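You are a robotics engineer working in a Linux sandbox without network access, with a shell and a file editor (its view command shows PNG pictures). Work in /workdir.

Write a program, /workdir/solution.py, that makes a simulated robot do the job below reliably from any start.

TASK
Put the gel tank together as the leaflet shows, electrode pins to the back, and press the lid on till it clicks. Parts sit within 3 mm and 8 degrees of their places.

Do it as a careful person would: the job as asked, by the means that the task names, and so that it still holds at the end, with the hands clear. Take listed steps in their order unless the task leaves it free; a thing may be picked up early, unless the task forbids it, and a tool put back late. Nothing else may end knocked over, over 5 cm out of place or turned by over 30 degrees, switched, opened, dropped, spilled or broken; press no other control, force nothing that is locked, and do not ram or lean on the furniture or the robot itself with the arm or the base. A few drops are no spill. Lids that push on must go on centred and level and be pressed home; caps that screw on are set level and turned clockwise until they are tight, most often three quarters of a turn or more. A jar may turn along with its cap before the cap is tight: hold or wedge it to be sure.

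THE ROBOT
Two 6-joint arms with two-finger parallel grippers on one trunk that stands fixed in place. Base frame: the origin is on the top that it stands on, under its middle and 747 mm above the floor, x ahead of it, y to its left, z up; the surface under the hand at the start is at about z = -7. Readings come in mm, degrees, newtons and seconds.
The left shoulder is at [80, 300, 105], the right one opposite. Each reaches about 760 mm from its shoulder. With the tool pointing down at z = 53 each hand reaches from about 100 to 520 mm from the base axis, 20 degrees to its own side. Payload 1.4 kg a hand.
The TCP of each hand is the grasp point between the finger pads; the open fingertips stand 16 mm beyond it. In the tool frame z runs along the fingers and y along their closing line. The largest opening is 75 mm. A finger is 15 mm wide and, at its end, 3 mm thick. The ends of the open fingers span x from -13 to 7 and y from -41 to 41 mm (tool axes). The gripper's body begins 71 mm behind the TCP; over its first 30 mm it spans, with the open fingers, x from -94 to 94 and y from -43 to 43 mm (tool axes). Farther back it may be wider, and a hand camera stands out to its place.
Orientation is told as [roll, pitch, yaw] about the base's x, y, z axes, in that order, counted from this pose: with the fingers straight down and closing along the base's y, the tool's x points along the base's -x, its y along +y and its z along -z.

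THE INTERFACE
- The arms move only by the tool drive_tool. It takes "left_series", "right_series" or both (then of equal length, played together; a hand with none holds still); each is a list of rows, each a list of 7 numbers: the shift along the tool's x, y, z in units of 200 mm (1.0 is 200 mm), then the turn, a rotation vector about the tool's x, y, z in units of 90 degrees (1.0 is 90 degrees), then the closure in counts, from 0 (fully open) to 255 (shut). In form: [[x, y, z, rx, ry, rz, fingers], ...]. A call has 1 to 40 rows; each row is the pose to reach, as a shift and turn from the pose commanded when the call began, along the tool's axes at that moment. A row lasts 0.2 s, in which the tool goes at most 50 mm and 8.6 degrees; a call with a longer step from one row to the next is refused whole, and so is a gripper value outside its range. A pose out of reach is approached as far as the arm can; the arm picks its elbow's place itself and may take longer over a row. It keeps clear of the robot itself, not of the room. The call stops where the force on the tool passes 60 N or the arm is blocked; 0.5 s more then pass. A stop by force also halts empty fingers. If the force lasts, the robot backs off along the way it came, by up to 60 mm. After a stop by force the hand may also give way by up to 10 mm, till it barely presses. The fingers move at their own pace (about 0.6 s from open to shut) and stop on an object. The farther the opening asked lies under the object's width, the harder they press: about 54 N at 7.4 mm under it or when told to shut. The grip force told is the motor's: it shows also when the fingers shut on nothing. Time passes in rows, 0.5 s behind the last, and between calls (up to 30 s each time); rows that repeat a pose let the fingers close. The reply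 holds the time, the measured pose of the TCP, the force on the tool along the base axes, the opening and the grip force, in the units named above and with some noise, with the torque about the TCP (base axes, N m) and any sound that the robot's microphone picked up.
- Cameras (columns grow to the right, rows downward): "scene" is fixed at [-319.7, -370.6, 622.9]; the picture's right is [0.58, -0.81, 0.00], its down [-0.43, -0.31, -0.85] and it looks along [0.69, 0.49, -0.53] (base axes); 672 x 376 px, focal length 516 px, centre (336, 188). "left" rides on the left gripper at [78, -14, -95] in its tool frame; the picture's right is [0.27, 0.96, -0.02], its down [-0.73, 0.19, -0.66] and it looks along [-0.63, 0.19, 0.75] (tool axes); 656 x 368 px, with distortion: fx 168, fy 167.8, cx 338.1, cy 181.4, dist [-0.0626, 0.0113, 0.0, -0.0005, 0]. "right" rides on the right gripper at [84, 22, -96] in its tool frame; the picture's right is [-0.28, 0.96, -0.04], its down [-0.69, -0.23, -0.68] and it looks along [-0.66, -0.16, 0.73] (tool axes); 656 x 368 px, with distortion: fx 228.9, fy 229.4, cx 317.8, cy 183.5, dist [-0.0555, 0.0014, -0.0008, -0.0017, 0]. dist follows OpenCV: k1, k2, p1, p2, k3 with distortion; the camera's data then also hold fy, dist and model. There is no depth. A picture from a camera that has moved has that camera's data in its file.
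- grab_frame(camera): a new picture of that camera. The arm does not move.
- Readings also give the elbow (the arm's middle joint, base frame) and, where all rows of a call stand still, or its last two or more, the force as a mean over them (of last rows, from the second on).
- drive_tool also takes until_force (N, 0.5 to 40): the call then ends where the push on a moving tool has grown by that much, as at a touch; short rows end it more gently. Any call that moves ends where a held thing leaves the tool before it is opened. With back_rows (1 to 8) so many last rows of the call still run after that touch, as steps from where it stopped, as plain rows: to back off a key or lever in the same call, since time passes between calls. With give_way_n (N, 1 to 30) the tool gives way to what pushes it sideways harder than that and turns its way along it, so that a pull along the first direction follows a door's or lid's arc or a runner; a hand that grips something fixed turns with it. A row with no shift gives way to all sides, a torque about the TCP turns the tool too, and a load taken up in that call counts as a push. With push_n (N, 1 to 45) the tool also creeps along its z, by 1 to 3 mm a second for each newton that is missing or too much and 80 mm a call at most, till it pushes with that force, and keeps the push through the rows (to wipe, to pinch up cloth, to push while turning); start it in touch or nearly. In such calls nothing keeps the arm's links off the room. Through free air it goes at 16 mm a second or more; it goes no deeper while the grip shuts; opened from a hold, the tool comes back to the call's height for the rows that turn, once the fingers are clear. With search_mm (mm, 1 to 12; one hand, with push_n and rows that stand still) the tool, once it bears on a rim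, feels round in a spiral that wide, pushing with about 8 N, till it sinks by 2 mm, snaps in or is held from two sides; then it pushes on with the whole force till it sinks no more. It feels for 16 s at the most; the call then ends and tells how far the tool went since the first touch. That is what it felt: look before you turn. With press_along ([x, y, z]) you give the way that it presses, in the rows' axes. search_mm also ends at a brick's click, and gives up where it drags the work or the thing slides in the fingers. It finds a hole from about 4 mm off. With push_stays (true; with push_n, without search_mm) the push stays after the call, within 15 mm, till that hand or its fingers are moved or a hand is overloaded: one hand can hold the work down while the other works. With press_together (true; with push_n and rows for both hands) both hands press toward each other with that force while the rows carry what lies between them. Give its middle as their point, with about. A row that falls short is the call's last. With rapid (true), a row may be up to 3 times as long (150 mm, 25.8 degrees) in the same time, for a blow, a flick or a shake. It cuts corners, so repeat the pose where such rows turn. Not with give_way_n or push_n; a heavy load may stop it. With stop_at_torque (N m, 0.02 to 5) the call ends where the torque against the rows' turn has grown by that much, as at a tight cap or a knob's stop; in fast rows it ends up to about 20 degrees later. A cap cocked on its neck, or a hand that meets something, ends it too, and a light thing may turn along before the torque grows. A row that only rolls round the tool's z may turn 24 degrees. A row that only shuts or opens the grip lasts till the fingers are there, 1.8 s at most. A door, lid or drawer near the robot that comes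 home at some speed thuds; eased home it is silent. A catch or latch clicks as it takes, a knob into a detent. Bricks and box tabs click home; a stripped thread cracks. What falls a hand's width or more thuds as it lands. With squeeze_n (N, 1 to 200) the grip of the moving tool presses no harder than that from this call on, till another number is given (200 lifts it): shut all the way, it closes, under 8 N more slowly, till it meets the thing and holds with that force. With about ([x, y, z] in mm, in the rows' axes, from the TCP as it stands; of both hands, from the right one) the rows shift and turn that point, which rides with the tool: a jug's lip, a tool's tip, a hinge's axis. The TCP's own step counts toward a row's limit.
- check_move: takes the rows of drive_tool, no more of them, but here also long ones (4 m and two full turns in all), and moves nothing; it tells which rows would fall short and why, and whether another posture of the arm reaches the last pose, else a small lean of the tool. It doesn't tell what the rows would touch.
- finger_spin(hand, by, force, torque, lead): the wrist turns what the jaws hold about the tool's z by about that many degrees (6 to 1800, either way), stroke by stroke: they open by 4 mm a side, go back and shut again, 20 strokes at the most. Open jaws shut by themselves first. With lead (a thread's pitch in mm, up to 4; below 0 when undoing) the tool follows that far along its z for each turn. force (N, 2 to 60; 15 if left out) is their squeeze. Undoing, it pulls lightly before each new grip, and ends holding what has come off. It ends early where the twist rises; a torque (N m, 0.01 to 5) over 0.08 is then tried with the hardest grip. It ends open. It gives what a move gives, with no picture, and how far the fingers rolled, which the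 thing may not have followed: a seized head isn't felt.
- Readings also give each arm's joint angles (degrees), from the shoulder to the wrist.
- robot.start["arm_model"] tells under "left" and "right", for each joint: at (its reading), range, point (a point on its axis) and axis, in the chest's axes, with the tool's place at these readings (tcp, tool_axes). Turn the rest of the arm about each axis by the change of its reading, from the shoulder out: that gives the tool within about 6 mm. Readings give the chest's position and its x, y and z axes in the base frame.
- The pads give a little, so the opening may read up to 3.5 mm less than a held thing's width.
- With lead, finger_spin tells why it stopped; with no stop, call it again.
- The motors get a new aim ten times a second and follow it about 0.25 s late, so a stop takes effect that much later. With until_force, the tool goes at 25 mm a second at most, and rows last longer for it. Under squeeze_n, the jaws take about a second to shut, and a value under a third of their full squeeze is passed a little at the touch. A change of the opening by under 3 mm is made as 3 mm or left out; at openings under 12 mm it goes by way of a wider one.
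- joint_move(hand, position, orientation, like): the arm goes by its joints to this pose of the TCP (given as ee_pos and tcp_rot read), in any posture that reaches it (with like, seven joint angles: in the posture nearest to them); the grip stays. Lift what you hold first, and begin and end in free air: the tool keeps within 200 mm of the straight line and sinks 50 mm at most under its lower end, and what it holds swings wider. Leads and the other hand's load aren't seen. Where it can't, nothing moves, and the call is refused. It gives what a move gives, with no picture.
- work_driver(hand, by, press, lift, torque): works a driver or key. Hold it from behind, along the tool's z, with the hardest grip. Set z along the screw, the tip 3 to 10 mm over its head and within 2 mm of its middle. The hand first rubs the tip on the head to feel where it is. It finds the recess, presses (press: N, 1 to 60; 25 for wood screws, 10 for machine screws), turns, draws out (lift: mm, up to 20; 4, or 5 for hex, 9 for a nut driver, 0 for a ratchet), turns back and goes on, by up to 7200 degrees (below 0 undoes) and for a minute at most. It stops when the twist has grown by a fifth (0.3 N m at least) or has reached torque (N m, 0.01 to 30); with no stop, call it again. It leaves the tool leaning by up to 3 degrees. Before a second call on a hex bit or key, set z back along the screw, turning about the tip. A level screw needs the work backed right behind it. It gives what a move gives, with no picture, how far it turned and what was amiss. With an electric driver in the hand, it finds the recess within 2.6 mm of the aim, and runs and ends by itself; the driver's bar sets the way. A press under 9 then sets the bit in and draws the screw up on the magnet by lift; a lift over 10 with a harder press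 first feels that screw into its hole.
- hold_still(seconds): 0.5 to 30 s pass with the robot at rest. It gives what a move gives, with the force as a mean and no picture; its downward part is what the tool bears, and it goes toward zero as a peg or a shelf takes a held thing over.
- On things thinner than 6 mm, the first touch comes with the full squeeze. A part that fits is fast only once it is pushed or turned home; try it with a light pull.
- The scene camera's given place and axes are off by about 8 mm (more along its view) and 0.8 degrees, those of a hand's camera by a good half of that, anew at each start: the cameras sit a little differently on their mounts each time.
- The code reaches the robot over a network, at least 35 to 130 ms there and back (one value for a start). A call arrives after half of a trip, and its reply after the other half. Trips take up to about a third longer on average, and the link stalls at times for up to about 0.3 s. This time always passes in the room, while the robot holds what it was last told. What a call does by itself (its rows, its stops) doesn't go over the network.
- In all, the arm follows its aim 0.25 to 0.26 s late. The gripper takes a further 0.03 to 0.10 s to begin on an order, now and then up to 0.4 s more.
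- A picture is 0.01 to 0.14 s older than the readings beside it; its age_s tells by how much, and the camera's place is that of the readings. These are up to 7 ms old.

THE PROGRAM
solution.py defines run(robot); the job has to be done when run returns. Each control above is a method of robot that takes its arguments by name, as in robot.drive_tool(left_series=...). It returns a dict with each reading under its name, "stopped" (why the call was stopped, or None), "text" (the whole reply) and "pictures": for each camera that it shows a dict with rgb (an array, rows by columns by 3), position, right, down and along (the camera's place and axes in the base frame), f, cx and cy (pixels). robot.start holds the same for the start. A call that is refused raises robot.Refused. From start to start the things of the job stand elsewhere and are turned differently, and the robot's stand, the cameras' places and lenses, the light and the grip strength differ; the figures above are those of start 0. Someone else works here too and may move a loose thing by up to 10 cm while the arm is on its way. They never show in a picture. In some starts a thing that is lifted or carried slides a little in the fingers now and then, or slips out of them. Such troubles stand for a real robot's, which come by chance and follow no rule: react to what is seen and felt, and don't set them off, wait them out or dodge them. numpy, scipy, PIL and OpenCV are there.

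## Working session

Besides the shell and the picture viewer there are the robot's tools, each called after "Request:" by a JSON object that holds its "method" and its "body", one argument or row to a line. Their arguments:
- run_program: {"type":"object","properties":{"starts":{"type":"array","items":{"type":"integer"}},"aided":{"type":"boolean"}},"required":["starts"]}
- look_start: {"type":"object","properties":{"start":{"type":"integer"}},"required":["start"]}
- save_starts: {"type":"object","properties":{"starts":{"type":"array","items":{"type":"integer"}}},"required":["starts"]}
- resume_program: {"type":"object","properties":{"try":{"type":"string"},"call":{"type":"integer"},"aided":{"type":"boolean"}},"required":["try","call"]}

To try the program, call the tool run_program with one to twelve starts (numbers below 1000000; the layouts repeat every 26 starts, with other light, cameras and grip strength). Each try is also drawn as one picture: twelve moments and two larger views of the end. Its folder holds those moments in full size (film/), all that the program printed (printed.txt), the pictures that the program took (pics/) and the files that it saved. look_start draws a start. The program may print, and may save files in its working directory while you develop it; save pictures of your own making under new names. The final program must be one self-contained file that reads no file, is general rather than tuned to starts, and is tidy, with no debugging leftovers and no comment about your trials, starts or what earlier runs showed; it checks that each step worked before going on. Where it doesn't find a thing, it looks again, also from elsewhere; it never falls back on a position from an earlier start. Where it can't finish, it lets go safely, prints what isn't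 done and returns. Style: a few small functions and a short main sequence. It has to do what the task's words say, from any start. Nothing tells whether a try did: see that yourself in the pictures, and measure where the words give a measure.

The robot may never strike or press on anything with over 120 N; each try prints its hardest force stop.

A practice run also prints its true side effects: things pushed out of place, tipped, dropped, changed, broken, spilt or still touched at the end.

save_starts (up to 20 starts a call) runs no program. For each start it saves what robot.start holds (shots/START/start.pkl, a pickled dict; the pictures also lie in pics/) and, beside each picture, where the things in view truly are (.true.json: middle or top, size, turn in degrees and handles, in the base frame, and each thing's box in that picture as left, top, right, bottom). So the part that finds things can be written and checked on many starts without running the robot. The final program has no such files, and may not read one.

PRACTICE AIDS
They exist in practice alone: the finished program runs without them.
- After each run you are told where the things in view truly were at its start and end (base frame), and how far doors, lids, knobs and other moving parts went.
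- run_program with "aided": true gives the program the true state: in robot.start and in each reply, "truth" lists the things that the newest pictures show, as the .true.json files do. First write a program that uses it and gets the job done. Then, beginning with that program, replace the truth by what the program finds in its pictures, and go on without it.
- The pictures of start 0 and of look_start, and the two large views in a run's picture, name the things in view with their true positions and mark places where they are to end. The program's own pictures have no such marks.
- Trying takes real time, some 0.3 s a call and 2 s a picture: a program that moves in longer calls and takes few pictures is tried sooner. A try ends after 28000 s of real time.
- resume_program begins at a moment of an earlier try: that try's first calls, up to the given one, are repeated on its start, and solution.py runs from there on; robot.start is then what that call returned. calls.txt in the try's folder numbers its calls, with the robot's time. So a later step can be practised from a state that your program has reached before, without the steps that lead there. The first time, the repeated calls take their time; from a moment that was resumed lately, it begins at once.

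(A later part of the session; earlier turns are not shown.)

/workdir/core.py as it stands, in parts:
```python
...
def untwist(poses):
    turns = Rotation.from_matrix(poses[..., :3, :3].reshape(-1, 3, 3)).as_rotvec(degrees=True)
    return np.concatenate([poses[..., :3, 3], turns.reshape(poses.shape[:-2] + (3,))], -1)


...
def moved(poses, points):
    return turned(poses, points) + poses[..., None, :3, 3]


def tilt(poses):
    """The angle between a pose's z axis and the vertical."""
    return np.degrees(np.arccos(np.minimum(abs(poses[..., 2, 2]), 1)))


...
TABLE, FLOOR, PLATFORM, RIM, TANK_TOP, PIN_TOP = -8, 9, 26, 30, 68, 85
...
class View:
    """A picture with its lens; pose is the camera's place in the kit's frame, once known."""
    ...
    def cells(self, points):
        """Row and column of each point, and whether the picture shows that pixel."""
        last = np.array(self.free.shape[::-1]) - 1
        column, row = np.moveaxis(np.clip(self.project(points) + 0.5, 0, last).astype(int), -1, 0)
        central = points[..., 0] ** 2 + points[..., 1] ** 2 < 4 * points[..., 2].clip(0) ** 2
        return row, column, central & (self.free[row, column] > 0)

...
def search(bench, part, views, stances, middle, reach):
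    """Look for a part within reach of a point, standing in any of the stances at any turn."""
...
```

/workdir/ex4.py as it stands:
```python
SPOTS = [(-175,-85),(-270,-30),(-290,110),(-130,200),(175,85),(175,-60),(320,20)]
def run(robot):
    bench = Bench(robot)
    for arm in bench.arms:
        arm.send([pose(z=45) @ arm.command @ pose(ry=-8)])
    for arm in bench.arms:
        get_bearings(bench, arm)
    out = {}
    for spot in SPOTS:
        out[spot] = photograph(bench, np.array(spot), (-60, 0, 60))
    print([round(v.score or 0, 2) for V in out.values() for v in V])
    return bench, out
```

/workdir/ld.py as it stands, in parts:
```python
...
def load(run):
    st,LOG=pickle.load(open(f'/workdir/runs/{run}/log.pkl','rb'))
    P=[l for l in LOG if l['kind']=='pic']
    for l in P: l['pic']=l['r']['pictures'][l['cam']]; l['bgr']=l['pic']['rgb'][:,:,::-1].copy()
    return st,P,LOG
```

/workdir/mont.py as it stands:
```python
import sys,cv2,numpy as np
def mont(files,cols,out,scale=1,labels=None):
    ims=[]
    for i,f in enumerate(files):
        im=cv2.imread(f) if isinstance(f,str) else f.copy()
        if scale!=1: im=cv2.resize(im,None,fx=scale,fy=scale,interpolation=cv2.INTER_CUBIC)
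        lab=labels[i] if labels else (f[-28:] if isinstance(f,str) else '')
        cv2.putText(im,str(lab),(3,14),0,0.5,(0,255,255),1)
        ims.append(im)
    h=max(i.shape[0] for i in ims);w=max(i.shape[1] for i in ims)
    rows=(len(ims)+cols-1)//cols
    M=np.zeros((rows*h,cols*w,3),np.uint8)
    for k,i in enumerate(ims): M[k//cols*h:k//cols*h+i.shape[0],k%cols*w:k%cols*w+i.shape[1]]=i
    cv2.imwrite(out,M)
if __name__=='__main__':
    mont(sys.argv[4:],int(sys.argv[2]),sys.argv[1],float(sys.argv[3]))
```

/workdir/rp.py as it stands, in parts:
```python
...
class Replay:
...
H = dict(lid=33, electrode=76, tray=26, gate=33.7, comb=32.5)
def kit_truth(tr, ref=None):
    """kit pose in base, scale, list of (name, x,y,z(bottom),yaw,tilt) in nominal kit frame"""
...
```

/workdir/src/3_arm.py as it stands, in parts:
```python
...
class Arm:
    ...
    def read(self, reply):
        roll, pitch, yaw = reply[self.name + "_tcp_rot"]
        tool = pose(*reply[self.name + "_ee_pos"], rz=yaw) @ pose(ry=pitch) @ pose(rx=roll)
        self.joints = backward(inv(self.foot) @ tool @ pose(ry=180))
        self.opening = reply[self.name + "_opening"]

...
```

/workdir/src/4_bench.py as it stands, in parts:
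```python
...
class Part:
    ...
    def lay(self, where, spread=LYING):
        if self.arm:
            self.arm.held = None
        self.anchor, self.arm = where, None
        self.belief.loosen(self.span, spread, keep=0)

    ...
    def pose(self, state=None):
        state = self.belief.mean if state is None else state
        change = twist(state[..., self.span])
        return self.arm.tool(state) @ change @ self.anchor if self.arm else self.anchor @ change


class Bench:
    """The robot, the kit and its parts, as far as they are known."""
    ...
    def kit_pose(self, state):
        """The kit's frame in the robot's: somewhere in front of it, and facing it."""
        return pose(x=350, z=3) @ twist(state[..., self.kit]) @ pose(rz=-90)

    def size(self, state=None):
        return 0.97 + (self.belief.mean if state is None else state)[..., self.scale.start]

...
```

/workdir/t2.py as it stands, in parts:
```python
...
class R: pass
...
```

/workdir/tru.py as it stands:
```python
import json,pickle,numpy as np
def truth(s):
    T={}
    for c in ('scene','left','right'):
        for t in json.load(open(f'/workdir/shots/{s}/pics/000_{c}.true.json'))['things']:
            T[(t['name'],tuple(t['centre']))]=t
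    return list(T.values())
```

Request:
{"method": "run_program", "body": {
  "starts": [0,3,8,11,16,25],
  "aided": true
}}

```text
start 0: the program ran to its end; ended at 113 s after 63 calls; force stops 0; side effects: none; picture: runs/008_start0/film.png
truly, at the start (base frame, mm): black electrode middle [440.0, -9.0, 38.0], turned 87.0 degrees; red electrode middle [300.0, 321.0, 38.0], turned 83.0 degrees; gel casting tray middle [559.0, 408.0, 11.0], turned 102.0 degrees; casting gate middle [288.0, -1.0, 21.0], turned 83.0 degrees; casting gate middle [284.0, -35.0, 21.0], turned 83.0 degrees; yellow gel comb middle [360.0, 374.0, 22.0], turned 83.0 degrees; green gel comb middle [367.0, 437.0, 22.0], turned -97.0 degrees; orange gel comb middle [363.0, 406.0, 22.0], turned 83.0 degrees; gel tank lid middle [342.0, -177.0, 17.0], turned 30.0 degrees; gel tank middle [363.0, 143.0, 34.0], turned -97.0 degrees; gel tank kit board middle [363.0, 143.0, 9.0], turned -97.0 degrees; gel tank leaflet middle [635.0, 91.0, 126.0], turned -97.0 degrees; teal lab t-shirt middle [491.0, 624.0, 37.0], its own corners (two of the hem, then the upper outer ends) [[488.0, 530.0, -4.0], [473.0, 636.0, -5.0], [609.0, 529.0, 5.0], [423.0, 562.0, -6.0]], the middle of its top edge [535.0, 730.0, -3.0], 12% lying open
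truly, at the end (base frame, mm): black electrode middle [440.0, -9.0, 38.0], turned 87.0 degrees; red electrode middle [300.0, 321.0, 38.0], turned 83.0 degrees; gel casting tray middle [559.0, 408.0, 11.0], turned 102.0 degrees; casting gate middle [288.0, -1.0, 21.0], turned 83.0 degrees; casting gate middle [284.0, -35.0, 21.0], turned 83.0 degrees; yellow gel comb middle [360.0, 374.0, 22.0], turned 83.0 degrees; green gel comb middle [367.0, 437.0, 22.0], turned -97.0 degrees; orange gel comb middle [363.0, 406.0, 22.0], turned 83.0 degrees; gel tank lid middle [342.0, -177.0, 17.0], turned 30.0 degrees; gel tank middle [363.0, 143.0, 34.0], turned -97.0 degrees; gel tank kit board middle [363.0, 143.0, 9.0], turned -97.0 degrees; gel tank leaflet middle [635.0, 91.0, 126.0], turned -97.0 degrees; teal lab t-shirt middle [491.0, 624.0, 37.0], its own corners (two of the hem, then the upper outer ends) [[488.0, 530.0, -4.0], [473.0, 636.0, -5.0], [609.0, 529.0, 5.0], [423.0, 562.0, -6.0]], the middle of its top edge [535.0, 730.0, -3.0], 12% lying open
[np.float64(0.62), np.float64(0.65), np.float64(0.67), np.float64(0.6), np.float64(0.65), np.float64(0.58), np.float64(0.64), np.float64(0.73), np.float64(0.53), np.float64(0.62), np.float64(0.83), np.float64(0.62), np.float64(0.73), np.float64(0.71), np.float64(0.68), np.float64(0.72), np.float64(0.65), np.float64(0.7), np.float64(0.85), np.float64(0.6), np.float64(0.62)]
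real 102 cpu 8

start 3: the program ran to its end; ended at 110 s after 63 calls; force stops 0; side effects: none; picture: runs/008_start3/film.png
truly, at the start (base frame, mm): black electrode middle [258.0, 0.0, 39.0], turned 84.0 degrees; red electrode middle [417.0, -325.0, 39.0], turned 88.0 degrees; gel casting tray middle [437.0, 129.0, 14.0], turned 154.0 degrees; casting gate middle [274.0, -302.0, 22.0], turned 88.0 degrees; casting gate middle [272.0, -338.0, 22.0], turned 88.0 degrees; yellow gel comb middle [316.0, 88.0, 23.0], turned 88.0 degrees; green gel comb middle [318.0, 154.0, 23.0], turned -92.0 degrees; orange gel comb middle [317.0, 121.0, 23.0], turned -92.0 degrees; gel tank lid middle [340.0, -506.0, 15.0], turned -10.0 degrees; teal lab t-shirt middle [427.0, 341.0, 36.0], its own corners (two of the hem, then the upper outer ends) [[432.0, 247.0, -3.0], [408.0, 352.0, -5.0], [553.0, 256.0, 5.0], [365.0, 274.0, -6.0]], the middle of its top edge [462.0, 450.0, -3.0], 12% lying open; gel tank middle [338.0, -148.0, 35.0], turned -92.0 degrees; gel tank kit board middle [338.0, -148.0, 10.0], turned -92.0 degrees; gel tank leaflet middle [614.0, -194.0, 126.0], turned -92.0 degrees
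truly, at the end (base frame, mm): black electrode middle [258.0, 0.0, 39.0], turned 84.0 degrees; red electrode middle [417.0, -325.0, 39.0], turned 88.0 degrees; gel casting tray middle [437.0, 129.0, 14.0], turned 154.0 degrees; casting gate middle [274.0, -302.0, 22.0], turned 88.0 degrees; casting gate middle [272.0, -338.0, 22.0], turned 88.0 degrees; yellow gel comb middle [316.0, 88.0, 23.0], turned 88.0 degrees; green gel comb middle [318.0, 154.0, 23.0], turned -92.0 degrees; orange gel comb middle [317.0, 121.0, 23.0], turned -92.0 degrees; gel tank lid middle [340.0, -506.0, 15.0], turned -10.0 degrees; teal lab t-shirt middle [427.0, 341.0, 37.0], its own corners (two of the hem, then the upper outer ends) [[432.0, 247.0, -3.0], [408.0, 352.0, -5.0], [553.0, 257.0, 5.0], [365.0, 274.0, -6.0]], the middle of its top edge [462.0, 450.0, -3.0], 12% lying open; gel tank middle [338.0, -148.0, 35.0], turned -92.0 degrees; gel tank kit board middle [338.0, -148.0, 10.0], turned -92.0 degrees; gel tank leaflet middle [614.0, -194.0, 126.0], turned -92.0 degrees
[np.float64(0.72), np.float64(0.61), np.float64(0.65), np.float64(0.57), np.float64(0.62), np.float64(0.66), np.float64(0.58), np.float64(0.7), np.float64(0.63), np.float64(0.59), np.float64(0.75), np.float64(0.56), np.float64(0.7), np.float64(0.75), np.float64(0.63), np.float64(0.71), np.float64(0.68), np.float64(0.63), np.float64(0.67), np.float64(0.69), np.float64(0.5)]
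real 126 cpu 8

start 8: the program ran to its end; ended at 106 s after 63 calls; force stops 0; side effects: none; picture: runs/008_start8/film.png
truly, at the start (base frame, mm): black electrode middle [416.0, -259.0, 43.0], turned 83.0 degrees; red electrode middle [292.0, 88.0, 43.0], turned 72.0 degrees; gel casting tray middle [538.0, 234.0, 20.0], turned -150.0 degrees; casting gate middle [279.0, -190.0, 23.0], turned 84.0 degrees; casting gate middle [279.0, -244.0, 27.0], turned 83.0 degrees; yellow gel comb middle [358.0, 192.0, 28.0], turned -97.0 degrees; green gel comb middle [354.0, 160.0, 28.0], turned -97.0 degrees; orange gel comb middle [361.0, 223.0, 28.0], turned 83.0 degrees; gel tank lid middle [327.0, -344.0, 23.0], turned 174.0 degrees; teal lab t-shirt middle [485.0, 413.0, 43.0], its own corners (two of the hem, then the upper outer ends) [[482.0, 319.0, 3.0], [467.0, 426.0, 1.0], [604.0, 318.0, 11.0], [418.0, 352.0, 1.0]], the middle of its top edge [529.0, 519.0, 4.0], 12% lying open; gel tank middle [357.0, -67.0, 40.0], turned -97.0 degrees; gel tank kit board middle [357.0, -67.0, 16.0], turned -97.0 degrees; gel tank leaflet middle [625.0, -102.0, 132.0], turned -98.0 degrees
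truly, at the end (base frame, mm): black electrode middle [416.0, -259.0, 43.0], turned 83.0 degrees; red electrode middle [292.0, 88.0, 43.0], turned 72.0 degrees; gel casting tray middle [538.0, 234.0, 20.0], turned -150.0 degrees; casting gate middle [279.0, -190.0, 23.0], turned 84.0 degrees; casting gate middle [279.0, -244.0, 27.0], turned 83.0 degrees; yellow gel comb middle [358.0, 192.0, 28.0], turned -97.0 degrees; green gel comb middle [354.0, 160.0, 28.0], turned -97.0 degrees; orange gel comb middle [361.0, 223.0, 28.0], turned 83.0 degrees; gel tank lid middle [327.0, -344.0, 23.0], turned 174.0 degrees; teal lab t-shirt middle [485.0, 413.0, 43.0], its own corners (two of the hem, then the upper outer ends) [[482.0, 319.0, 3.0], [467.0, 426.0, 1.0], [604.0, 318.0, 11.0], [418.0, 352.0, 1.0]], the middle of its top edge [529.0, 519.0, 4.0], 12% lying open; gel tank middle [357.0, -67.0, 40.0], turned -97.0 degrees; gel tank kit board middle [357.0, -67.0, 16.0], turned -97.0 degrees; gel tank leaflet middle [625.0, -102.0, 132.0], turned -98.0 degrees
[np.float64(0.6), np.float64(0.55), np.float64(0.58), np.float64(0.5), np.float64(0.61), np.float64(0.6), np.float64(0.55), np.float64(0.76), np.float64(0.55), np.float64(0.59), np.float64(0.67), np.float64(0.56), np.float64(0.63), np.float64(0.73), np.float64(0.62), np.float64(0.62), np.float64(0.59), np.float64(0.53), np.float64(0.67), np.float64(0.65), np.float64(0.48)]
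real 103 cpu 8

start 11: the program ran to its end; ended at 109 s after 63 calls; force stops 0; side effects: none; picture: runs/008_start11/film.png
truly, at the start (base frame, mm): black electrode middle [260.0, 132.0, 38.0], turned -90.0 degrees; red electrode middle [421.0, -190.0, 38.0], turned 91.0 degrees; gel casting tray middle [455.0, 283.0, 15.0], turned -156.0 degrees; casting gate middle [298.0, -156.0, 19.0], turned -90.0 degrees; casting gate middle [287.0, -208.0, 23.0], turned 91.0 degrees; yellow gel comb middle [310.0, 220.0, 23.0], turned -89.0 degrees; green gel comb middle [310.0, 250.0, 23.0], turned -89.0 degrees; orange gel comb middle [311.0, 189.0, 23.0], turned -89.0 degrees; gel tank lid middle [398.0, -381.0, 16.0], turned -27.0 degrees; teal lab t-shirt middle [408.0, 464.0, 39.0], its own corners (two of the hem, then the upper outer ends) [[417.0, 370.0, -1.0], [389.0, 474.0, -3.0], [538.0, 384.0, 8.0], [349.0, 394.0, -3.0]], the middle of its top edge [439.0, 574.0, 0.0], 12% lying open; gel tank middle [340.0, -29.0, 35.0], turned -89.0 degrees; gel tank kit board middle [340.0, -29.0, 11.0], turned -89.0 degrees; gel tank leaflet middle [605.0, -41.0, 128.0], turned -88.0 degrees
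truly, at the end (base frame, mm): black electrode middle [260.0, 132.0, 38.0], turned -90.0 degrees; red electrode middle [421.0, -190.0, 38.0], turned 91.0 degrees; gel casting tray middle [455.0, 283.0, 15.0], turned -156.0 degrees; casting gate middle [298.0, -156.0, 19.0], turned -90.0 degrees; casting gate middle [287.0, -208.0, 23.0], turned 91.0 degrees; yellow gel comb middle [310.0, 220.0, 23.0], turned -89.0 degrees; green gel comb middle [310.0, 250.0, 23.0], turned -89.0 degrees; orange gel comb middle [311.0, 189.0, 23.0], turned -89.0 degrees; gel tank lid middle [398.0, -381.0, 16.0], turned -27.0 degrees; teal lab t-shirt middle [408.0, 464.0, 39.0], its own corners (two of the hem, then the upper outer ends) [[417.0, 370.0, -1.0], [389.0, 474.0, -3.0], [538.0, 384.0, 8.0], [349.0, 394.0, -3.0]], the middle of its top edge [439.0, 574.0, 0.0], 12% lying open; gel tank middle [340.0, -29.0, 35.0], turned -89.0 degrees; gel tank kit board middle [340.0, -29.0, 11.0], turned -89.0 degrees; gel tank leaflet middle [605.0, -41.0, 128.0], turned -88.0 degrees
[np.float64(0.58), np.float64(0.59), np.float64(0.64), np.float64(0.53), np.float64(0.63), np.float64(0.55), np.float64(0.55), np.float64(0.72), np.float64(0.59), np.float64(0.67), np.float64(0.7), np.float64(0.57), np.float64(0.7), np.float64(0.74), np.float64(0.64), np.float64(0.7), np.float64(0.58), np.float64(0.59), np.float64(0.73), np.float64(0.73), np.float64(0.54)]
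real 101 cpu 9

start 16: the program ran to its end; ended at 112 s after 65 calls; force stops 0; side effects: none; picture: runs/008_start16/film.png
truly, at the start (base frame, mm): black electrode middle [283.0, 118.0, 35.0], turned -91.0 degrees; red electrode middle [432.0, -189.0, 35.0], turned -83.0 degrees; gel casting tray middle [494.0, 282.0, 9.0], turned 179.0 degrees; casting gate middle [299.0, -190.0, 19.0], turned 89.0 degrees; casting gate middle [293.0, -241.0, 15.0], turned 87.0 degrees; yellow gel comb middle [335.0, 174.0, 20.0], turned 89.0 degrees; green gel comb middle [336.0, 235.0, 20.0], turned 89.0 degrees; orange gel comb middle [336.0, 205.0, 20.0], turned 89.0 degrees; gel tank lid middle [361.0, -312.0, 15.0], turned 176.0 degrees; teal lab t-shirt middle [441.0, 445.0, 36.0], its own corners (two of the hem, then the upper outer ends) [[447.0, 351.0, -4.0], [422.0, 456.0, -6.0], [568.0, 361.0, 4.0], [380.0, 377.0, -7.0]], the middle of its top edge [475.0, 554.0, -3.0], 12% lying open; gel tank middle [358.0, -45.0, 31.0], turned -91.0 degrees; gel tank kit board middle [358.0, -45.0, 8.0], turned -91.0 degrees; gel tank leaflet middle [621.0, -44.0, 125.0], turned -92.0 degrees
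truly, at the end (base frame, mm): black electrode middle [283.0, 118.0, 35.0], turned -91.0 degrees; red electrode middle [432.0, -189.0, 35.0], turned -83.0 degrees; gel casting tray middle [494.0, 282.0, 9.0], turned 179.0 degrees; casting gate middle [299.0, -190.0, 19.0], turned 89.0 degrees; casting gate middle [293.0, -241.0, 15.0], turned 87.0 degrees; yellow gel comb middle [335.0, 174.0, 20.0], turned 89.0 degrees; green gel comb middle [336.0, 235.0, 20.0], turned 89.0 degrees; orange gel comb middle [336.0, 205.0, 20.0], turned 89.0 degrees; gel tank lid middle [361.0, -312.0, 15.0], turned 176.0 degrees; teal lab t-shirt middle [441.0, 445.0, 36.0], its own corners (two of the hem, then the upper outer ends) [[447.0, 351.0, -4.0], [422.0, 456.0, -6.0], [568.0, 361.0, 4.0], [380.0, 377.0, -7.0]], the middle of its top edge [475.0, 554.0, -3.0], 12% lying open; gel tank middle [358.0, -45.0, 31.0], turned -91.0 degrees; gel tank kit board middle [358.0, -45.0, 8.0], turned -91.0 degrees; gel tank leaflet middle [621.0, -44.0, 125.0], turned -92.0 degrees
[np.float64(0.51), np.float64(0.51), np.float64(0.56), np.float64(0.45), np.float64(0.54), np.float64(0.5), np.float64(0.54), np.float64(0.76), np.float64(0.53), np.float64(0.59), np.float64(0.66), np.float64(0.74), np.float64(0.56), np.float64(0.76), np.float64(0.72), np.float64(0.66), np.float64(0.63), np.float64(0.59), np.float64(0.74), np.float64(0.75), np.float64(0.5)]
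real 107 cpu 9

start 25: the program ran to its end; ended at 115 s after 65 calls; force stops 0; side effects: none; picture: runs/008_start25/film.png
truly, at the start (base frame, mm): black electrode middle [458.0, -162.0, 37.0], turned 95.0 degrees; red electrode middle [289.0, 155.0, 37.0], turned 87.0 degrees; gel casting tray middle [451.0, 302.0, 13.0], turned 116.0 degrees; casting gate middle [305.0, -112.0, 17.0], turned 78.0 degrees; casting gate middle [325.0, -164.0, 21.0], turned 92.0 degrees; yellow gel comb middle [335.0, 277.0, 22.0], turned 92.0 degrees; green gel comb middle [333.0, 308.0, 22.0], turned 92.0 degrees; orange gel comb middle [336.0, 245.0, 22.0], turned 92.0 degrees; gel tank lid middle [372.0, -264.0, 17.0], turned -178.0 degrees; teal lab t-shirt middle [425.0, 516.0, 37.0], its own corners (two of the hem, then the upper outer ends) [[437.0, 423.0, -3.0], [406.0, 526.0, -5.0], [557.0, 442.0, 5.0], [369.0, 445.0, -6.0]], the middle of its top edge [452.0, 628.0, -2.0], 12% lying open; gel tank middle [374.0, 22.0, 33.0], turned -88.0 degrees; gel tank kit board middle [374.0, 22.0, 9.0], turned -88.0 degrees; gel tank leaflet middle [644.0, 34.0, 126.0], turned -88.0 degrees
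truly, at the end (base frame, mm): black electrode middle [458.0, -162.0, 37.0], turned 95.0 degrees; red electrode middle [289.0, 155.0, 37.0], turned 87.0 degrees; gel casting tray middle [451.0, 302.0, 13.0], turned 116.0 degrees; casting gate middle [305.0, -112.0, 17.0], turned 78.0 degrees; casting gate middle [325.0, -164.0, 21.0], turned 92.0 degrees; yellow gel comb middle [335.0, 277.0, 22.0], turned 92.0 degrees; green gel comb middle [333.0, 308.0, 22.0], turned 92.0 degrees; orange gel comb middle [336.0, 245.0, 22.0], turned 92.0 degrees; gel tank lid middle [372.0, -264.0, 17.0], turned -178.0 degrees; teal lab t-shirt middle [425.0, 516.0, 37.0], its own corners (two of the hem, then the upper outer ends) [[437.0, 423.0, -3.0], [406.0, 526.0, -5.0], [557.0, 442.0, 5.0], [369.0, 445.0, -6.0]], the middle of its top edge [452.0, 628.0, -2.0], 12% lying open; gel tank middle [374.0, 22.0, 33.0], turned -88.0 degrees; gel tank kit board middle [374.0, 22.0, 9.0], turned -88.0 degrees; gel tank leaflet middle [644.0, 34.0, 126.0], turned -88.0 degrees
[np.float64(0.65), np.float64(0.6), np.float64(0.65), np.float64(0.54), np.float64(0.67), np.float64(0.52), np.float64(0.61), np.float64(0.71), np.float64(0.6), np.float64(0.65), np.float64(0.88), np.float64(0.49), np.float64(0.69), np.float64(0.76), np.float64(0.65), np.float64(0.69), np.float64(0.62), np.float64(0.58), np.float64(0.8), np.float64(0.71), np.float64(0.55)]
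real 110 cpu 10
```

```bash
cd /workdir
cat > sv.py <<'E'
from rp import *
import os
def survey(run):
    robot=Replay(run); f=f'v/{run}.pkl'
    if not os.path.exists(f):
        g=dict(vars(core)); exec(open('ex4.py').read(),g); bench,out=g['run'](robot)
        pickle.dump((bench.belief.mean,bench.belief.cov,{k:[(v.picture,v.pose,v.free) for v in V] for k,V in out.items()}),open(f,'wb'))
    m,c,o=pickle.load(open(f,'rb')); bench=Bench(robot); bench.belief.mean,bench.belief.cov=m,c; out={}
    for k,V in o.items():
        out[k]=[]
        for p,w,fr in V:
            v=View(p); v.pose=w; v.free=fr; out[k].append(v)
    return bench,out
def all_truth(run):
    r=Replay(run); T={}
    for tr in [r.start['truth']]+[x[2]['truth'] for x in r.log if 'truth' in x[2]]:
        for t in (tr['things'] if isinstance(tr,dict) else tr):
            if not any(n==t['name'] and norm(np.subtract(c,t['centre']))<8 for n,c in T): T[(t['name'],tuple(t['centre']))]=t
    return list(T.values())
E
cat > t3.py <<'E'
import sys,time
from sv import *
for run in sys.argv[1:]:
    bench,out=survey(run); K,sc,T=kit_truth(all_truth(run))
    print(run,'kit',untwist(inv(K)@bench.kit_pose(bench.belief.mean)),'scale',round(sc,3),round(bench.size(),3))
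    def go(part,spot,reach,stances):
        t=time.time(); R=search(bench,part,out[spot],stances,spot,(reach,reach)); t=time.time()-t
        s=''
        for w,fit,p in R[:3]:
            yaw=np.degrees(np.arctan2(w[1,0],w[0,0])); c=moved(w,np.array([[0,0,H[part.name.split()[-1]]/2]]))[0]-[0,0,H[part.name.split()[-1]]/2]
            tt=min([x for x in T if part.name in x[0]],key=lambda x:norm(c-x[1:4])); m=360 if part.keyed else 180
            s+=' | d%.1f y%.1f t%.0f fit %.2f p%s'%(norm(c-tt[1:4]),(yaw-tt[4]+m/2)%m-m/2,tilt(w)-tt[5],fit,np.array(p))
        print('  ',part.name[:9],'t%.1f'%t,s)
        return R
    for spot in [(-175,-85),(175,85)]:
        for p in bench.electrodes: go(p,spot,70,[pose()])
    go(bench.tray,(-290,110),110,[pose()])
    go(bench.lid,(320,20),110,[pose()])
    for g in bench.gates: g.lay(go(g,(175,-60),65,[pose(),pose(z=4.3)])[0][0])
    for g in bench.combs: g.lay(go(g,(-270,-30),50,[pose(z=5.5)])[0][0])
E
(python3 t3.py 008_start0 008_start3 008_start8 > /tmp/a.txt 2>&1 & python3 t3.py 008_start11 008_start16 008_start25 > /tmp/b.txt 2>&1; wait; cat /tmp/a.txt /tmp/b.txt)
```

```text
[np.float64(0.62), np.float64(0.65), np.float64(0.67), np.float64(0.6), np.float64(0.65), np.float64(0.58), np.float64(0.64), np.float64(0.73), np.float64(0.53), np.float64(0.62), np.float64(0.83), np.float64(0.62), np.float64(0.73), np.float64(0.71), np.float64(0.68), np.float64(0.72), np.float64(0.65), np.float64(0.7), np.float64(0.85), np.float64(0.6), np.float64(0.62)]
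008_start0 kit [ 1.81  2.78 -0.6  -0.    0.   -0.03] scale 0.966 0.967
   black ele t2.7  | d370.4 y-4.0 t0 fit 0.61 p[0.01 0.98] | d393.4 y78.6 t0 fit 0.17 p[0.36 0.98] | d421.4 y17.9 t1 fit 0.22 p[0.28 0.97]
   red elect t2.4  | d2.0 y-0.0 t2 fit 0.62 p[0.99 0.98] | d1.7 y-179.9 t1 fit 0.53 p[0.99 0.35] | d8.5 y28.4 t2 fit 0.20 p[0.73 0.98]
   black ele t2.7  | d1.4 y0.2 t1 fit 0.66 p[0.99 0.98] | d18.1 y-55.6 t1 fit 0.28 p[0.88 0.98] | d8.2 y18.4 t2 fit 0.22 p[0.86 0.8 ]
   red elect t2.5  | d371.9 y4.2 t1 fit 0.64 p[0.01 0.98] | d365.7 y20.2 t0 fit 0.26 p[0.01 0.98] | d379.4 y-16.1 t1 fit 0.29 p[0.01 0.5 ]
   tray t2.3  | d4.5 y-0.6 t-4 fit 0.57 p[0.94] | d4.3 y-0.8 t-3 fit 0.56 p[0.94] | d4.6 y-0.9 t-4 fit 0.55 p[0.94]
   lid t4.3  | d3.0 y-0.4 t1 fit 0.56 p[0.96 0.98 0.79] | d14.5 y-0.6 t0 fit 0.46 p[0.72 0.59 0.52] | d105.4 y69.6 t8 fit 0.17 p[0.01 0.98 0.98]
   gate t2.2  | d1.0 y-0.5 t3 fit 0.69 p[] | d1.0 y-0.1 t3 fit 0.68 p[] | d1.1 y0.0 t0 fit 0.66 p[]
   gate t2.0  | d1.0 y-0.1 t3 fit 0.70 p[] | d1.0 y-0.4 t3 fit 0.68 p[] | d1.1 y-0.1 t2 fit 0.66 p[]
   comb t1.2  | d2.4 y-0.1 t1 fit 0.74 p[0.99] | d2.3 y0.1 t1 fit 0.73 p[0.99] | d3.4 y-0.1 t0 fit 0.73 p[0.99]
   comb t1.1  | d2.3 y0.2 t1 fit 0.75 p[0.99] | d2.4 y-0.1 t0 fit 0.73 p[0.99] | d3.5 y-0.0 t2 fit 0.68 p[0.99]
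   comb t1.2  | d2.3 y-0.1 t1 fit 0.76 p[0.99] | d2.3 y0.1 t1 fit 0.75 p[0.99] | d3.6 y-0.2 t1 fit 0.72 p[0.99]
[np.float64(0.72), np.float64(0.61), np.float64(0.65), np.float64(0.56), np.float64(0.62), np.float64(0.66), np.float64(0.58), np.float64(0.7), np.float64(0.63), np.float64(0.59), np.float64(0.74), np.float64(0.56), np.float64(0.7), np.float64(0.75), np.float64(0.63), np.float64(0.71), np.float64(0.68), np.float64(0.63), np.float64(0.66), np.float64(0.69), np.float64(0.5)]
008_start3 kit [  5.15 -10.51   2.59  -0.    -0.    -1.42] scale 0.994 0.998
   black ele t2.6  | d0.7 y0.0 t0 fit 0.60 p[0.99 0.98] | d13.2 y46.5 t2 fit 0.16 p[0.84 0.97] | d8.9 y20.6 t1 fit 0.25 p[0.81 0.53]
   red elect t2.5  | d364.0 y-4.0 t0 fit 0.61 p[0.01 0.97] | d370.4 y12.4 t1 fit 0.29 p[0.01 0.95] | d355.6 y-64.9 t3 fit 0.18 p[0.01 0.96]
   black ele t2.5  | d363.9 y4.1 t1 fit 0.66 p[0.01 0.98] | d367.9 y-10.0 t1 fit 0.30 p[0.04 0.98] | d372.3 y-78.8 t1 fit 0.16 p[0.33 0.98]
   red elect t2.4  | d0.5 y0.1 t1 fit 0.64 p[0.99 0.98] | d1.1 y-0.8 t1 fit 0.57 p[0.99 0.98] | d6.7 y20.3 t1 fit 0.25 p[0.85 0.98]
   tray t2.1  | d0.9 y-0.4 t0 fit 0.72 p[0.76] | d25.7 y-0.4 t0 fit 0.48 p[0.56] | d26.4 y-0.4 t0 fit 0.48 p[0.54]
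   lid t3.9  | d2.2 y-0.4 t2 fit 0.70 p[0.83 0.98 0.73] | d2.4 y179.6 t2 fit 0.61 p[0.83 0.02 0.19] | d8.4 y-178.8 t7 fit 0.29 p[0.99 0.02 0.79]
   gate t1.9  | d1.5 y-0.1 t1 fit 0.63 p[] | d1.7 y-0.2 t1 fit 0.62 p[] | d0.6 y0.2 t1 fit 0.58 p[]
   gate t1.8  | d0.5 y0.3 t0 fit 0.60 p[] | d0.6 y0.2 t1 fit 0.57 p[] | d1.4 y-0.2 t0 fit 0.55 p[]
   comb t1.1  | d0.5 y-0.1 t1 fit 0.77 p[0.99] | d0.6 y0.0 t0 fit 0.76 p[0.99] | d0.8 y-0.0 t1 fit 0.70 p[0.99]
   comb t0.9  | d0.6 y-0.0 t0 fit 0.75 p[0.99] | d0.7 y-0.0 t0 fit 0.71 p[0.99] | d0.7 y-0.1 t1 fit 0.70 p[0.99]
   comb t0.9  | d0.6 y0.0 t0 fit 0.77 p[0.99] | d0.6 y-0.1 t0 fit 0.76 p[0.99] | d0.8 y-0.1 t1 fit 0.70 p[0.99]
[np.float64(0.59), np.float64(0.55), np.float64(0.58), np.float64(0.5), np.float64(0.61), np.float64(0.6), np.float64(0.55), np.float64(0.76), np.float64(0.55), np.float64(0.59), np.float64(0.67), np.float64(0.57), np.float64(0.62), np.float64(0.74), np.float64(0.62), np.float64(0.62), np.float64(0.59), np.float64(0.53), np.float64(0.67), np.float64(0.66), np.float64(0.48)]
008_start8 kit [ 2.88 -6.14 -0.99 -0.   -0.   -0.31] scale 0.954 0.956
   black ele t3.5  | d386.2 y-11.3 t1 fit 0.63 p[0.16 0.86] | d461.5 y-96.0 t2 fit 0.17 p[0.59 0.91] | d454.0 y-91.4 t1 fit 0.12 p[0.56 0.7 ]
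   red elect t2.4  | d1.3 y-0.2 t1 fit 0.61 p[0.99 0.86] | d4.3 y-11.6 t1 fit 0.25 p[0.95 0.87] | d9.6 y22.6 t2 fit 0.21 p[0.85 0.83]
   black ele t2.7  | d1.1 y-0.4 t2 fit 0.63 p[0.91 0.98] | d6.3 y-14.5 t1 fit 0.25 p[0.91 0.98] | d9.7 y34.5 t2 fit 0.16 p[0.85 0.98]
   red elect t2.5  | d385.8 y10.6 t2 fit 0.62 p[0.01 0.98] | d370.7 y-171.4 t0 fit 0.30 p[0.01 0.98] | d390.6 y-4.3 t0 fit 0.27 p[0.01 0.98]
   tray t2.2  | d2.9 y-0.5 t0 fit 0.64 p[0.55] | d2.9 y-0.5 t0 fit 0.62 p[0.55] | d3.0 y-0.5 t0 fit 0.63 p[0.52]
   lid t4.0  | d1.6 y-0.0 t1 fit 0.61 p[0.89 0.94 0.97] | d117.4 y76.0 t1 fit 0.24 p[0.04 0.94 0.94] | d117.8 y76.1 t0 fit 0.22 p[0.04 0.94 0.94]
   gate t2.0  | d0.6 y-0.3 t1 fit 0.69 p[] | d0.7 y-0.3 t1 fit 0.68 p[] | d1.9 y-0.1 t1 fit 0.62 p[]
   gate t1.9  | d0.8 y-0.2 t1 fit 0.68 p[] | d0.6 y-0.2 t1 fit 0.68 p[] | d2.1 y-0.1 t2 fit 0.62 p[]
   comb t1.0  | d1.7 y-0.1 t1 fit 0.70 p[0.99] | d2.7 y0.1 t1 fit 0.68 p[0.99] | d1.6 y-0.2 t1 fit 0.68 p[0.99]
   comb t0.9  | d1.5 y-0.0 t1 fit 0.73 p[0.99] | d1.9 y-0.2 t1 fit 0.69 p[0.99] | d2.5 y0.3 t0 fit 0.68 p[0.99]
   comb t0.9  | d1.9 y-0.1 t1 fit 0.71 p[0.99] | d1.6 y-0.2 t1 fit 0.69 p[0.99] | d2.6 y0.2 t1 fit 0.66 p[0.99]
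[np.float64(0.58), np.float64(0.59), np.float64(0.64), np.float64(0.53), np.float64(0.63), np.float64(0.55), np.float64(0.55), np.float64(0.72), np.float64(0.59), np.float64(0.67), np.float64(0.7), np.float64(0.57), np.float64(0.7), np.float64(0.74), np.float64(0.64), np.float64(0.7), np.float64(0.58), np.float64(0.59), np.float64(0.73), np.float64(0.73), np.float64(0.54)]
008_start11 kit [ 1.26 10.16  0.43 -0.    0.   -0.93] scale 0.924 0.925
   black ele t2.7  | d1.5 y1.0 t0 fit 0.61 p[0.99 0.98] | d2.0 y-0.9 t1 fit 0.51 p[0.99 0.98] | d10.4 y23.3 t3 fit 0.24 p[0.86 0.36]
   red elect t2.4  | d390.0 y-179.9 t0 fit 0.61 p[0.01 0.98] | d393.7 y167.7 t1 fit 0.32 p[0.01 0.98] | d381.4 y21.9 t2 fit 0.17 p[0.01 0.98]
   black ele t2.6  | d389.7 y-179.0 t0 fit 0.57 p[0.06 0.98] | d388.7 y-177.8 t3 fit 0.50 p[0.07 0.98] | d368.8 y-107.7 t0 fit 0.20 p[0.3  0.98]
   red elect t2.4  | d0.7 y-0.2 t1 fit 0.58 p[0.95 0.98] | d2.6 y-13.5 t1 fit 0.28 p[0.88 0.98] | d0.3 y179.3 t1 fit 0.49 p[0.95 0.07]
   tray t2.3  | d2.8 y0.0 t0 fit 0.71 p[0.34] | d2.8 y0.0 t0 fit 0.70 p[0.34] | d170.5 y76.6 t14 fit 0.21 p[0.72]
   lid t4.0  | d3.2 y0.5 t1 fit 0.71 p[0.99 0.97 0.9 ] | d3.2 y0.5 t1 fit 0.71 p[0.99 0.97 0.9 ] | d8.8 y178.4 t-0 fit 0.35 p[0.99 0.02 0.65]
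   gate t2.0  | d0.4 y1.0 t0 fit 0.67 p[] | d0.6 y1.0 t0 fit 0.64 p[] | d0.7 y-0.0 t1 fit 0.54 p[]
   gate t1.9  | d0.6 y0.9 t1 fit 0.64 p[] | d0.6 y1.1 t1 fit 0.64 p[] | d0.6 y0.0 t1 fit 0.54 p[]
   comb t1.2  | d2.5 y0.0 t0 fit 0.73 p[0.99] | d2.5 y0.1 t1 fit 0.72 p[0.99] | d2.4 y0.2 t1 fit 0.71 p[0.99]
   comb t0.9  | d2.4 y0.0 t0 fit 0.72 p[0.99] | d2.6 y0.1 t1 fit 0.72 p[0.99] | d2.6 y0.2 t1 fit 0.71 p[0.99]
   comb t0.9  | d2.5 y0.0 t0 fit 0.75 p[0.99] | d2.6 y0.0 t0 fit 0.73 p[0.99] | d2.6 y0.2 t0 fit 0.70 p[0.99]
[np.float64(0.51), np.float64(0.51), np.float64(0.57), np.float64(0.46), np.float64(0.54), np.float64(0.51), np.float64(0.54), np.float64(0.76), np.float64(0.52), np.float64(0.59), np.float64(0.66), np.float64(0.74), np.float64(0.56), np.float64(0.76), np.float64(0.72), np.float64(0.66), np.float64(0.63), np.float64(0.58), np.float64(0.74), np.float64(0.76), np.float64(0.5)]
008_start16 kit [ 10.18 -10.29   0.38  -0.    -0.    -2.21] scale 0.926 0.927
   black ele t2.7  | d1.3 y0.5 t1 fit 0.53 p[0.99 0.98] | d3.5 y10.3 t1 fit 0.34 p[0.99 0.98] | d8.7 y-28.2 t1 fit 0.20 p[0.95 0.98]
   red elect t2.4  | d368.8 y-7.5 t1 fit 0.53 p[0.01 0.98] | d368.7 y-6.6 t0 fit 0.48 p[0.01 0.98] | d369.9 y-9.9 t1 fit 0.48 p[0.01 0.98]
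   black ele t2.7  | d368.4 y8.7 t1 fit 0.67 p[0.01 0.98] | d370.4 y15.6 t1 fit 0.37 p[0.01 0.98] | d364.6 y-4.4 t0 fit 0.33 p[0.01 0.98]
   red elect t2.4  | d1.8 y0.7 t1 fit 0.66 p[0.98 0.98] | d2.1 y8.0 t2 fit 0.36 p[0.98 0.98] | d1.9 y-179.3 t1 fit 0.56 p[0.98 0.28]
   tray t2.1  | d2.4 y-0.2 t-1 fit 0.64 p[0.76] | d187.1 y-80.9 t16 fit 0.30 p[0.96] | d192.9 y-89.8 t-4 fit 0.31 p[0.93]
   lid t4.3  | d1.5 y-0.1 t0 fit 0.66 p[0.98 0.97 0.98] | d1.3 y-0.2 t1 fit 0.54 p[0.98 0.97 0.98] | d83.7 y-83.7 t5 fit 0.13 p[0.02 0.97 0.82]
   gate t2.2  | d0.9 y0.2 t1 fit 0.61 p[] | d1.4 y0.0 t2 fit 0.60 p[] | d1.2 y0.4 t0 fit 0.59 p[]
   gate t1.9  | d1.2 y0.3 t1 fit 0.63 p[] | d1.2 y0.4 t1 fit 0.63 p[] | d1.0 y0.2 t1 fit 0.62 p[]
   comb t1.0  | d1.6 y-0.0 t1 fit 0.68 p[0.99] | d2.2 y-0.1 t1 fit 0.67 p[0.99] | d1.7 y-0.1 t1 fit 0.67 p[0.99]
   comb t0.9  | d1.8 y-0.1 t1 fit 0.68 p[0.99] | d1.6 y-0.1 t1 fit 0.64 p[0.99] | d1.8 y-0.1 t1 fit 0.63 p[0.99]
   comb t0.9  | d2.3 y-0.0 t1 fit 0.67 p[0.99] | d2.1 y-0.1 t1 fit 0.66 p[0.99] | d1.7 y-0.2 t1 fit 0.64 p[0.99]
[np.float64(0.65), np.float64(0.6), np.float64(0.65), np.float64(0.54), np.float64(0.66), np.float64(0.53), np.float64(0.61), np.float64(0.72), np.float64(0.6), np.float64(0.65), np.float64(0.87), np.float64(0.46), np.float64(0.68), np.float64(0.75), np.float64(0.65), np.float64(0.68), np.float64(0.62), np.float64(0.58), np.float64(0.8), np.float64(0.71), np.float64(0.55)]
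008_start25 kit [-10.67   0.02   2.66  -0.     0.     2.44] scale 0.95 0.953
   black ele t2.5  | d378.6 y-9.0 t1 fit 0.65 p[0.06 0.98] | d403.0 y70.5 t2 fit 0.17 p[0.52 0.96] | d403.9 y82.8 t1 fit 0.16 p[0.5  0.34]
   red elect t2.4  | d1.2 y-1.0 t1 fit 0.65 p[0.99 0.98] | d6.9 y13.3 t1 fit 0.30 p[0.85 0.93] | d6.5 y-20.2 t2 fit 0.26 p[0.81 0.98]
   black ele t2.5  | d1.1 y-0.9 t1 fit 0.66 p[0.91 0.98] | d4.0 y-22.9 t1 fit 0.24 p[0.91 0.59] | d7.3 y16.2 t1 fit 0.25 p[0.89 0.53]
   red elect t2.4  | d377.8 y7.2 t1 fit 0.66 p[0.01 0.98] | d371.0 y25.7 t2 fit 0.25 p[0.01 0.98] | d379.8 y-6.0 t2 fit 0.25 p[0.01 0.84]
   tray t2.2  | d2.8 y-0.4 t1 fit 0.66 p[0.61] | d170.9 y-28.7 t16 fit 0.25 p[0.79] | d169.4 y77.1 t17 fit 0.23 p[0.75]
   lid t4.0  | d2.9 y-0.3 t0 fit 0.71 p[0.91 0.97 0.98] | d10.8 y-0.1 t10 fit 0.35 p[0.94 0.55 0.88] | d20.5 y-15.3 t5 fit 0.16 p[0.12 0.85 0.92]
   gate t2.0  | d1.4 y-0.9 t1 fit 0.68 p[] | d1.3 y-0.7 t0 fit 0.68 p[] | d1.9 y-0.0 t2 fit 0.63 p[]
   gate t1.9  | d1.3 y-0.7 t0 fit 0.67 p[] | d1.3 y-0.6 t0 fit 0.67 p[] | d1.8 y-0.1 t2 fit 0.63 p[]
   comb t1.0  | d1.7 y-0.2 t1 fit 0.75 p[0.99] | d1.7 y-0.3 t1 fit 0.73 p[0.99] | d1.9 y-0.2 t0 fit 0.69 p[0.99]
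   comb t0.9  | d1.6 y-0.2 t1 fit 0.74 p[0.99] | d1.7 y-0.2 t1 fit 0.74 p[0.99] | d1.9 y-0.3 t1 fit 0.68 p[0.99]
   comb t0.9  | d1.7 y-0.2 t1 fit 0.73 p[0.99] | d1.9 y-0.2 t1 fit 0.72 p[0.99] | d1.9 y-0.2 t0 fit 0.68 p[0.99]
```

```bash
cd /workdir && cat > t4.py <<'E'
from sv import *
ims=[];R=[]
for s in (0,3,8,11,16,25):
    bench,out=survey(f'008_start{s}')
    for v in out[(-130,200)][:3]:
        u,x=np.mgrid[160:0:-1,-240:20]
        P=np.stack([x,172+u*np.cos(np.radians(62)),TABLE+u*np.sin(np.radians(62))],-1)
        r,c,seen=v.cells(moved(inv(v.pose),P)); R.append((v.rgb[r,c]*seen[...,None])[...,::-1].astype(np.uint8))
    if s in (11,8): ims+=[np.ascontiguousarray(v.picture['rgb'][...,::-1]) for v in out[(-290,110)]]
mont(ims,3,'v/a.png',0.8); mont(R,6,'v/b.png',1)
a,b=cv2.imread('v/a.png'),cv2.imread('v/b.png'); cv2.imwrite('v/a.png',np.vstack([a[:,:b.shape[1]],b]))
E
python3 t4.py
```

```text
(no output)
```

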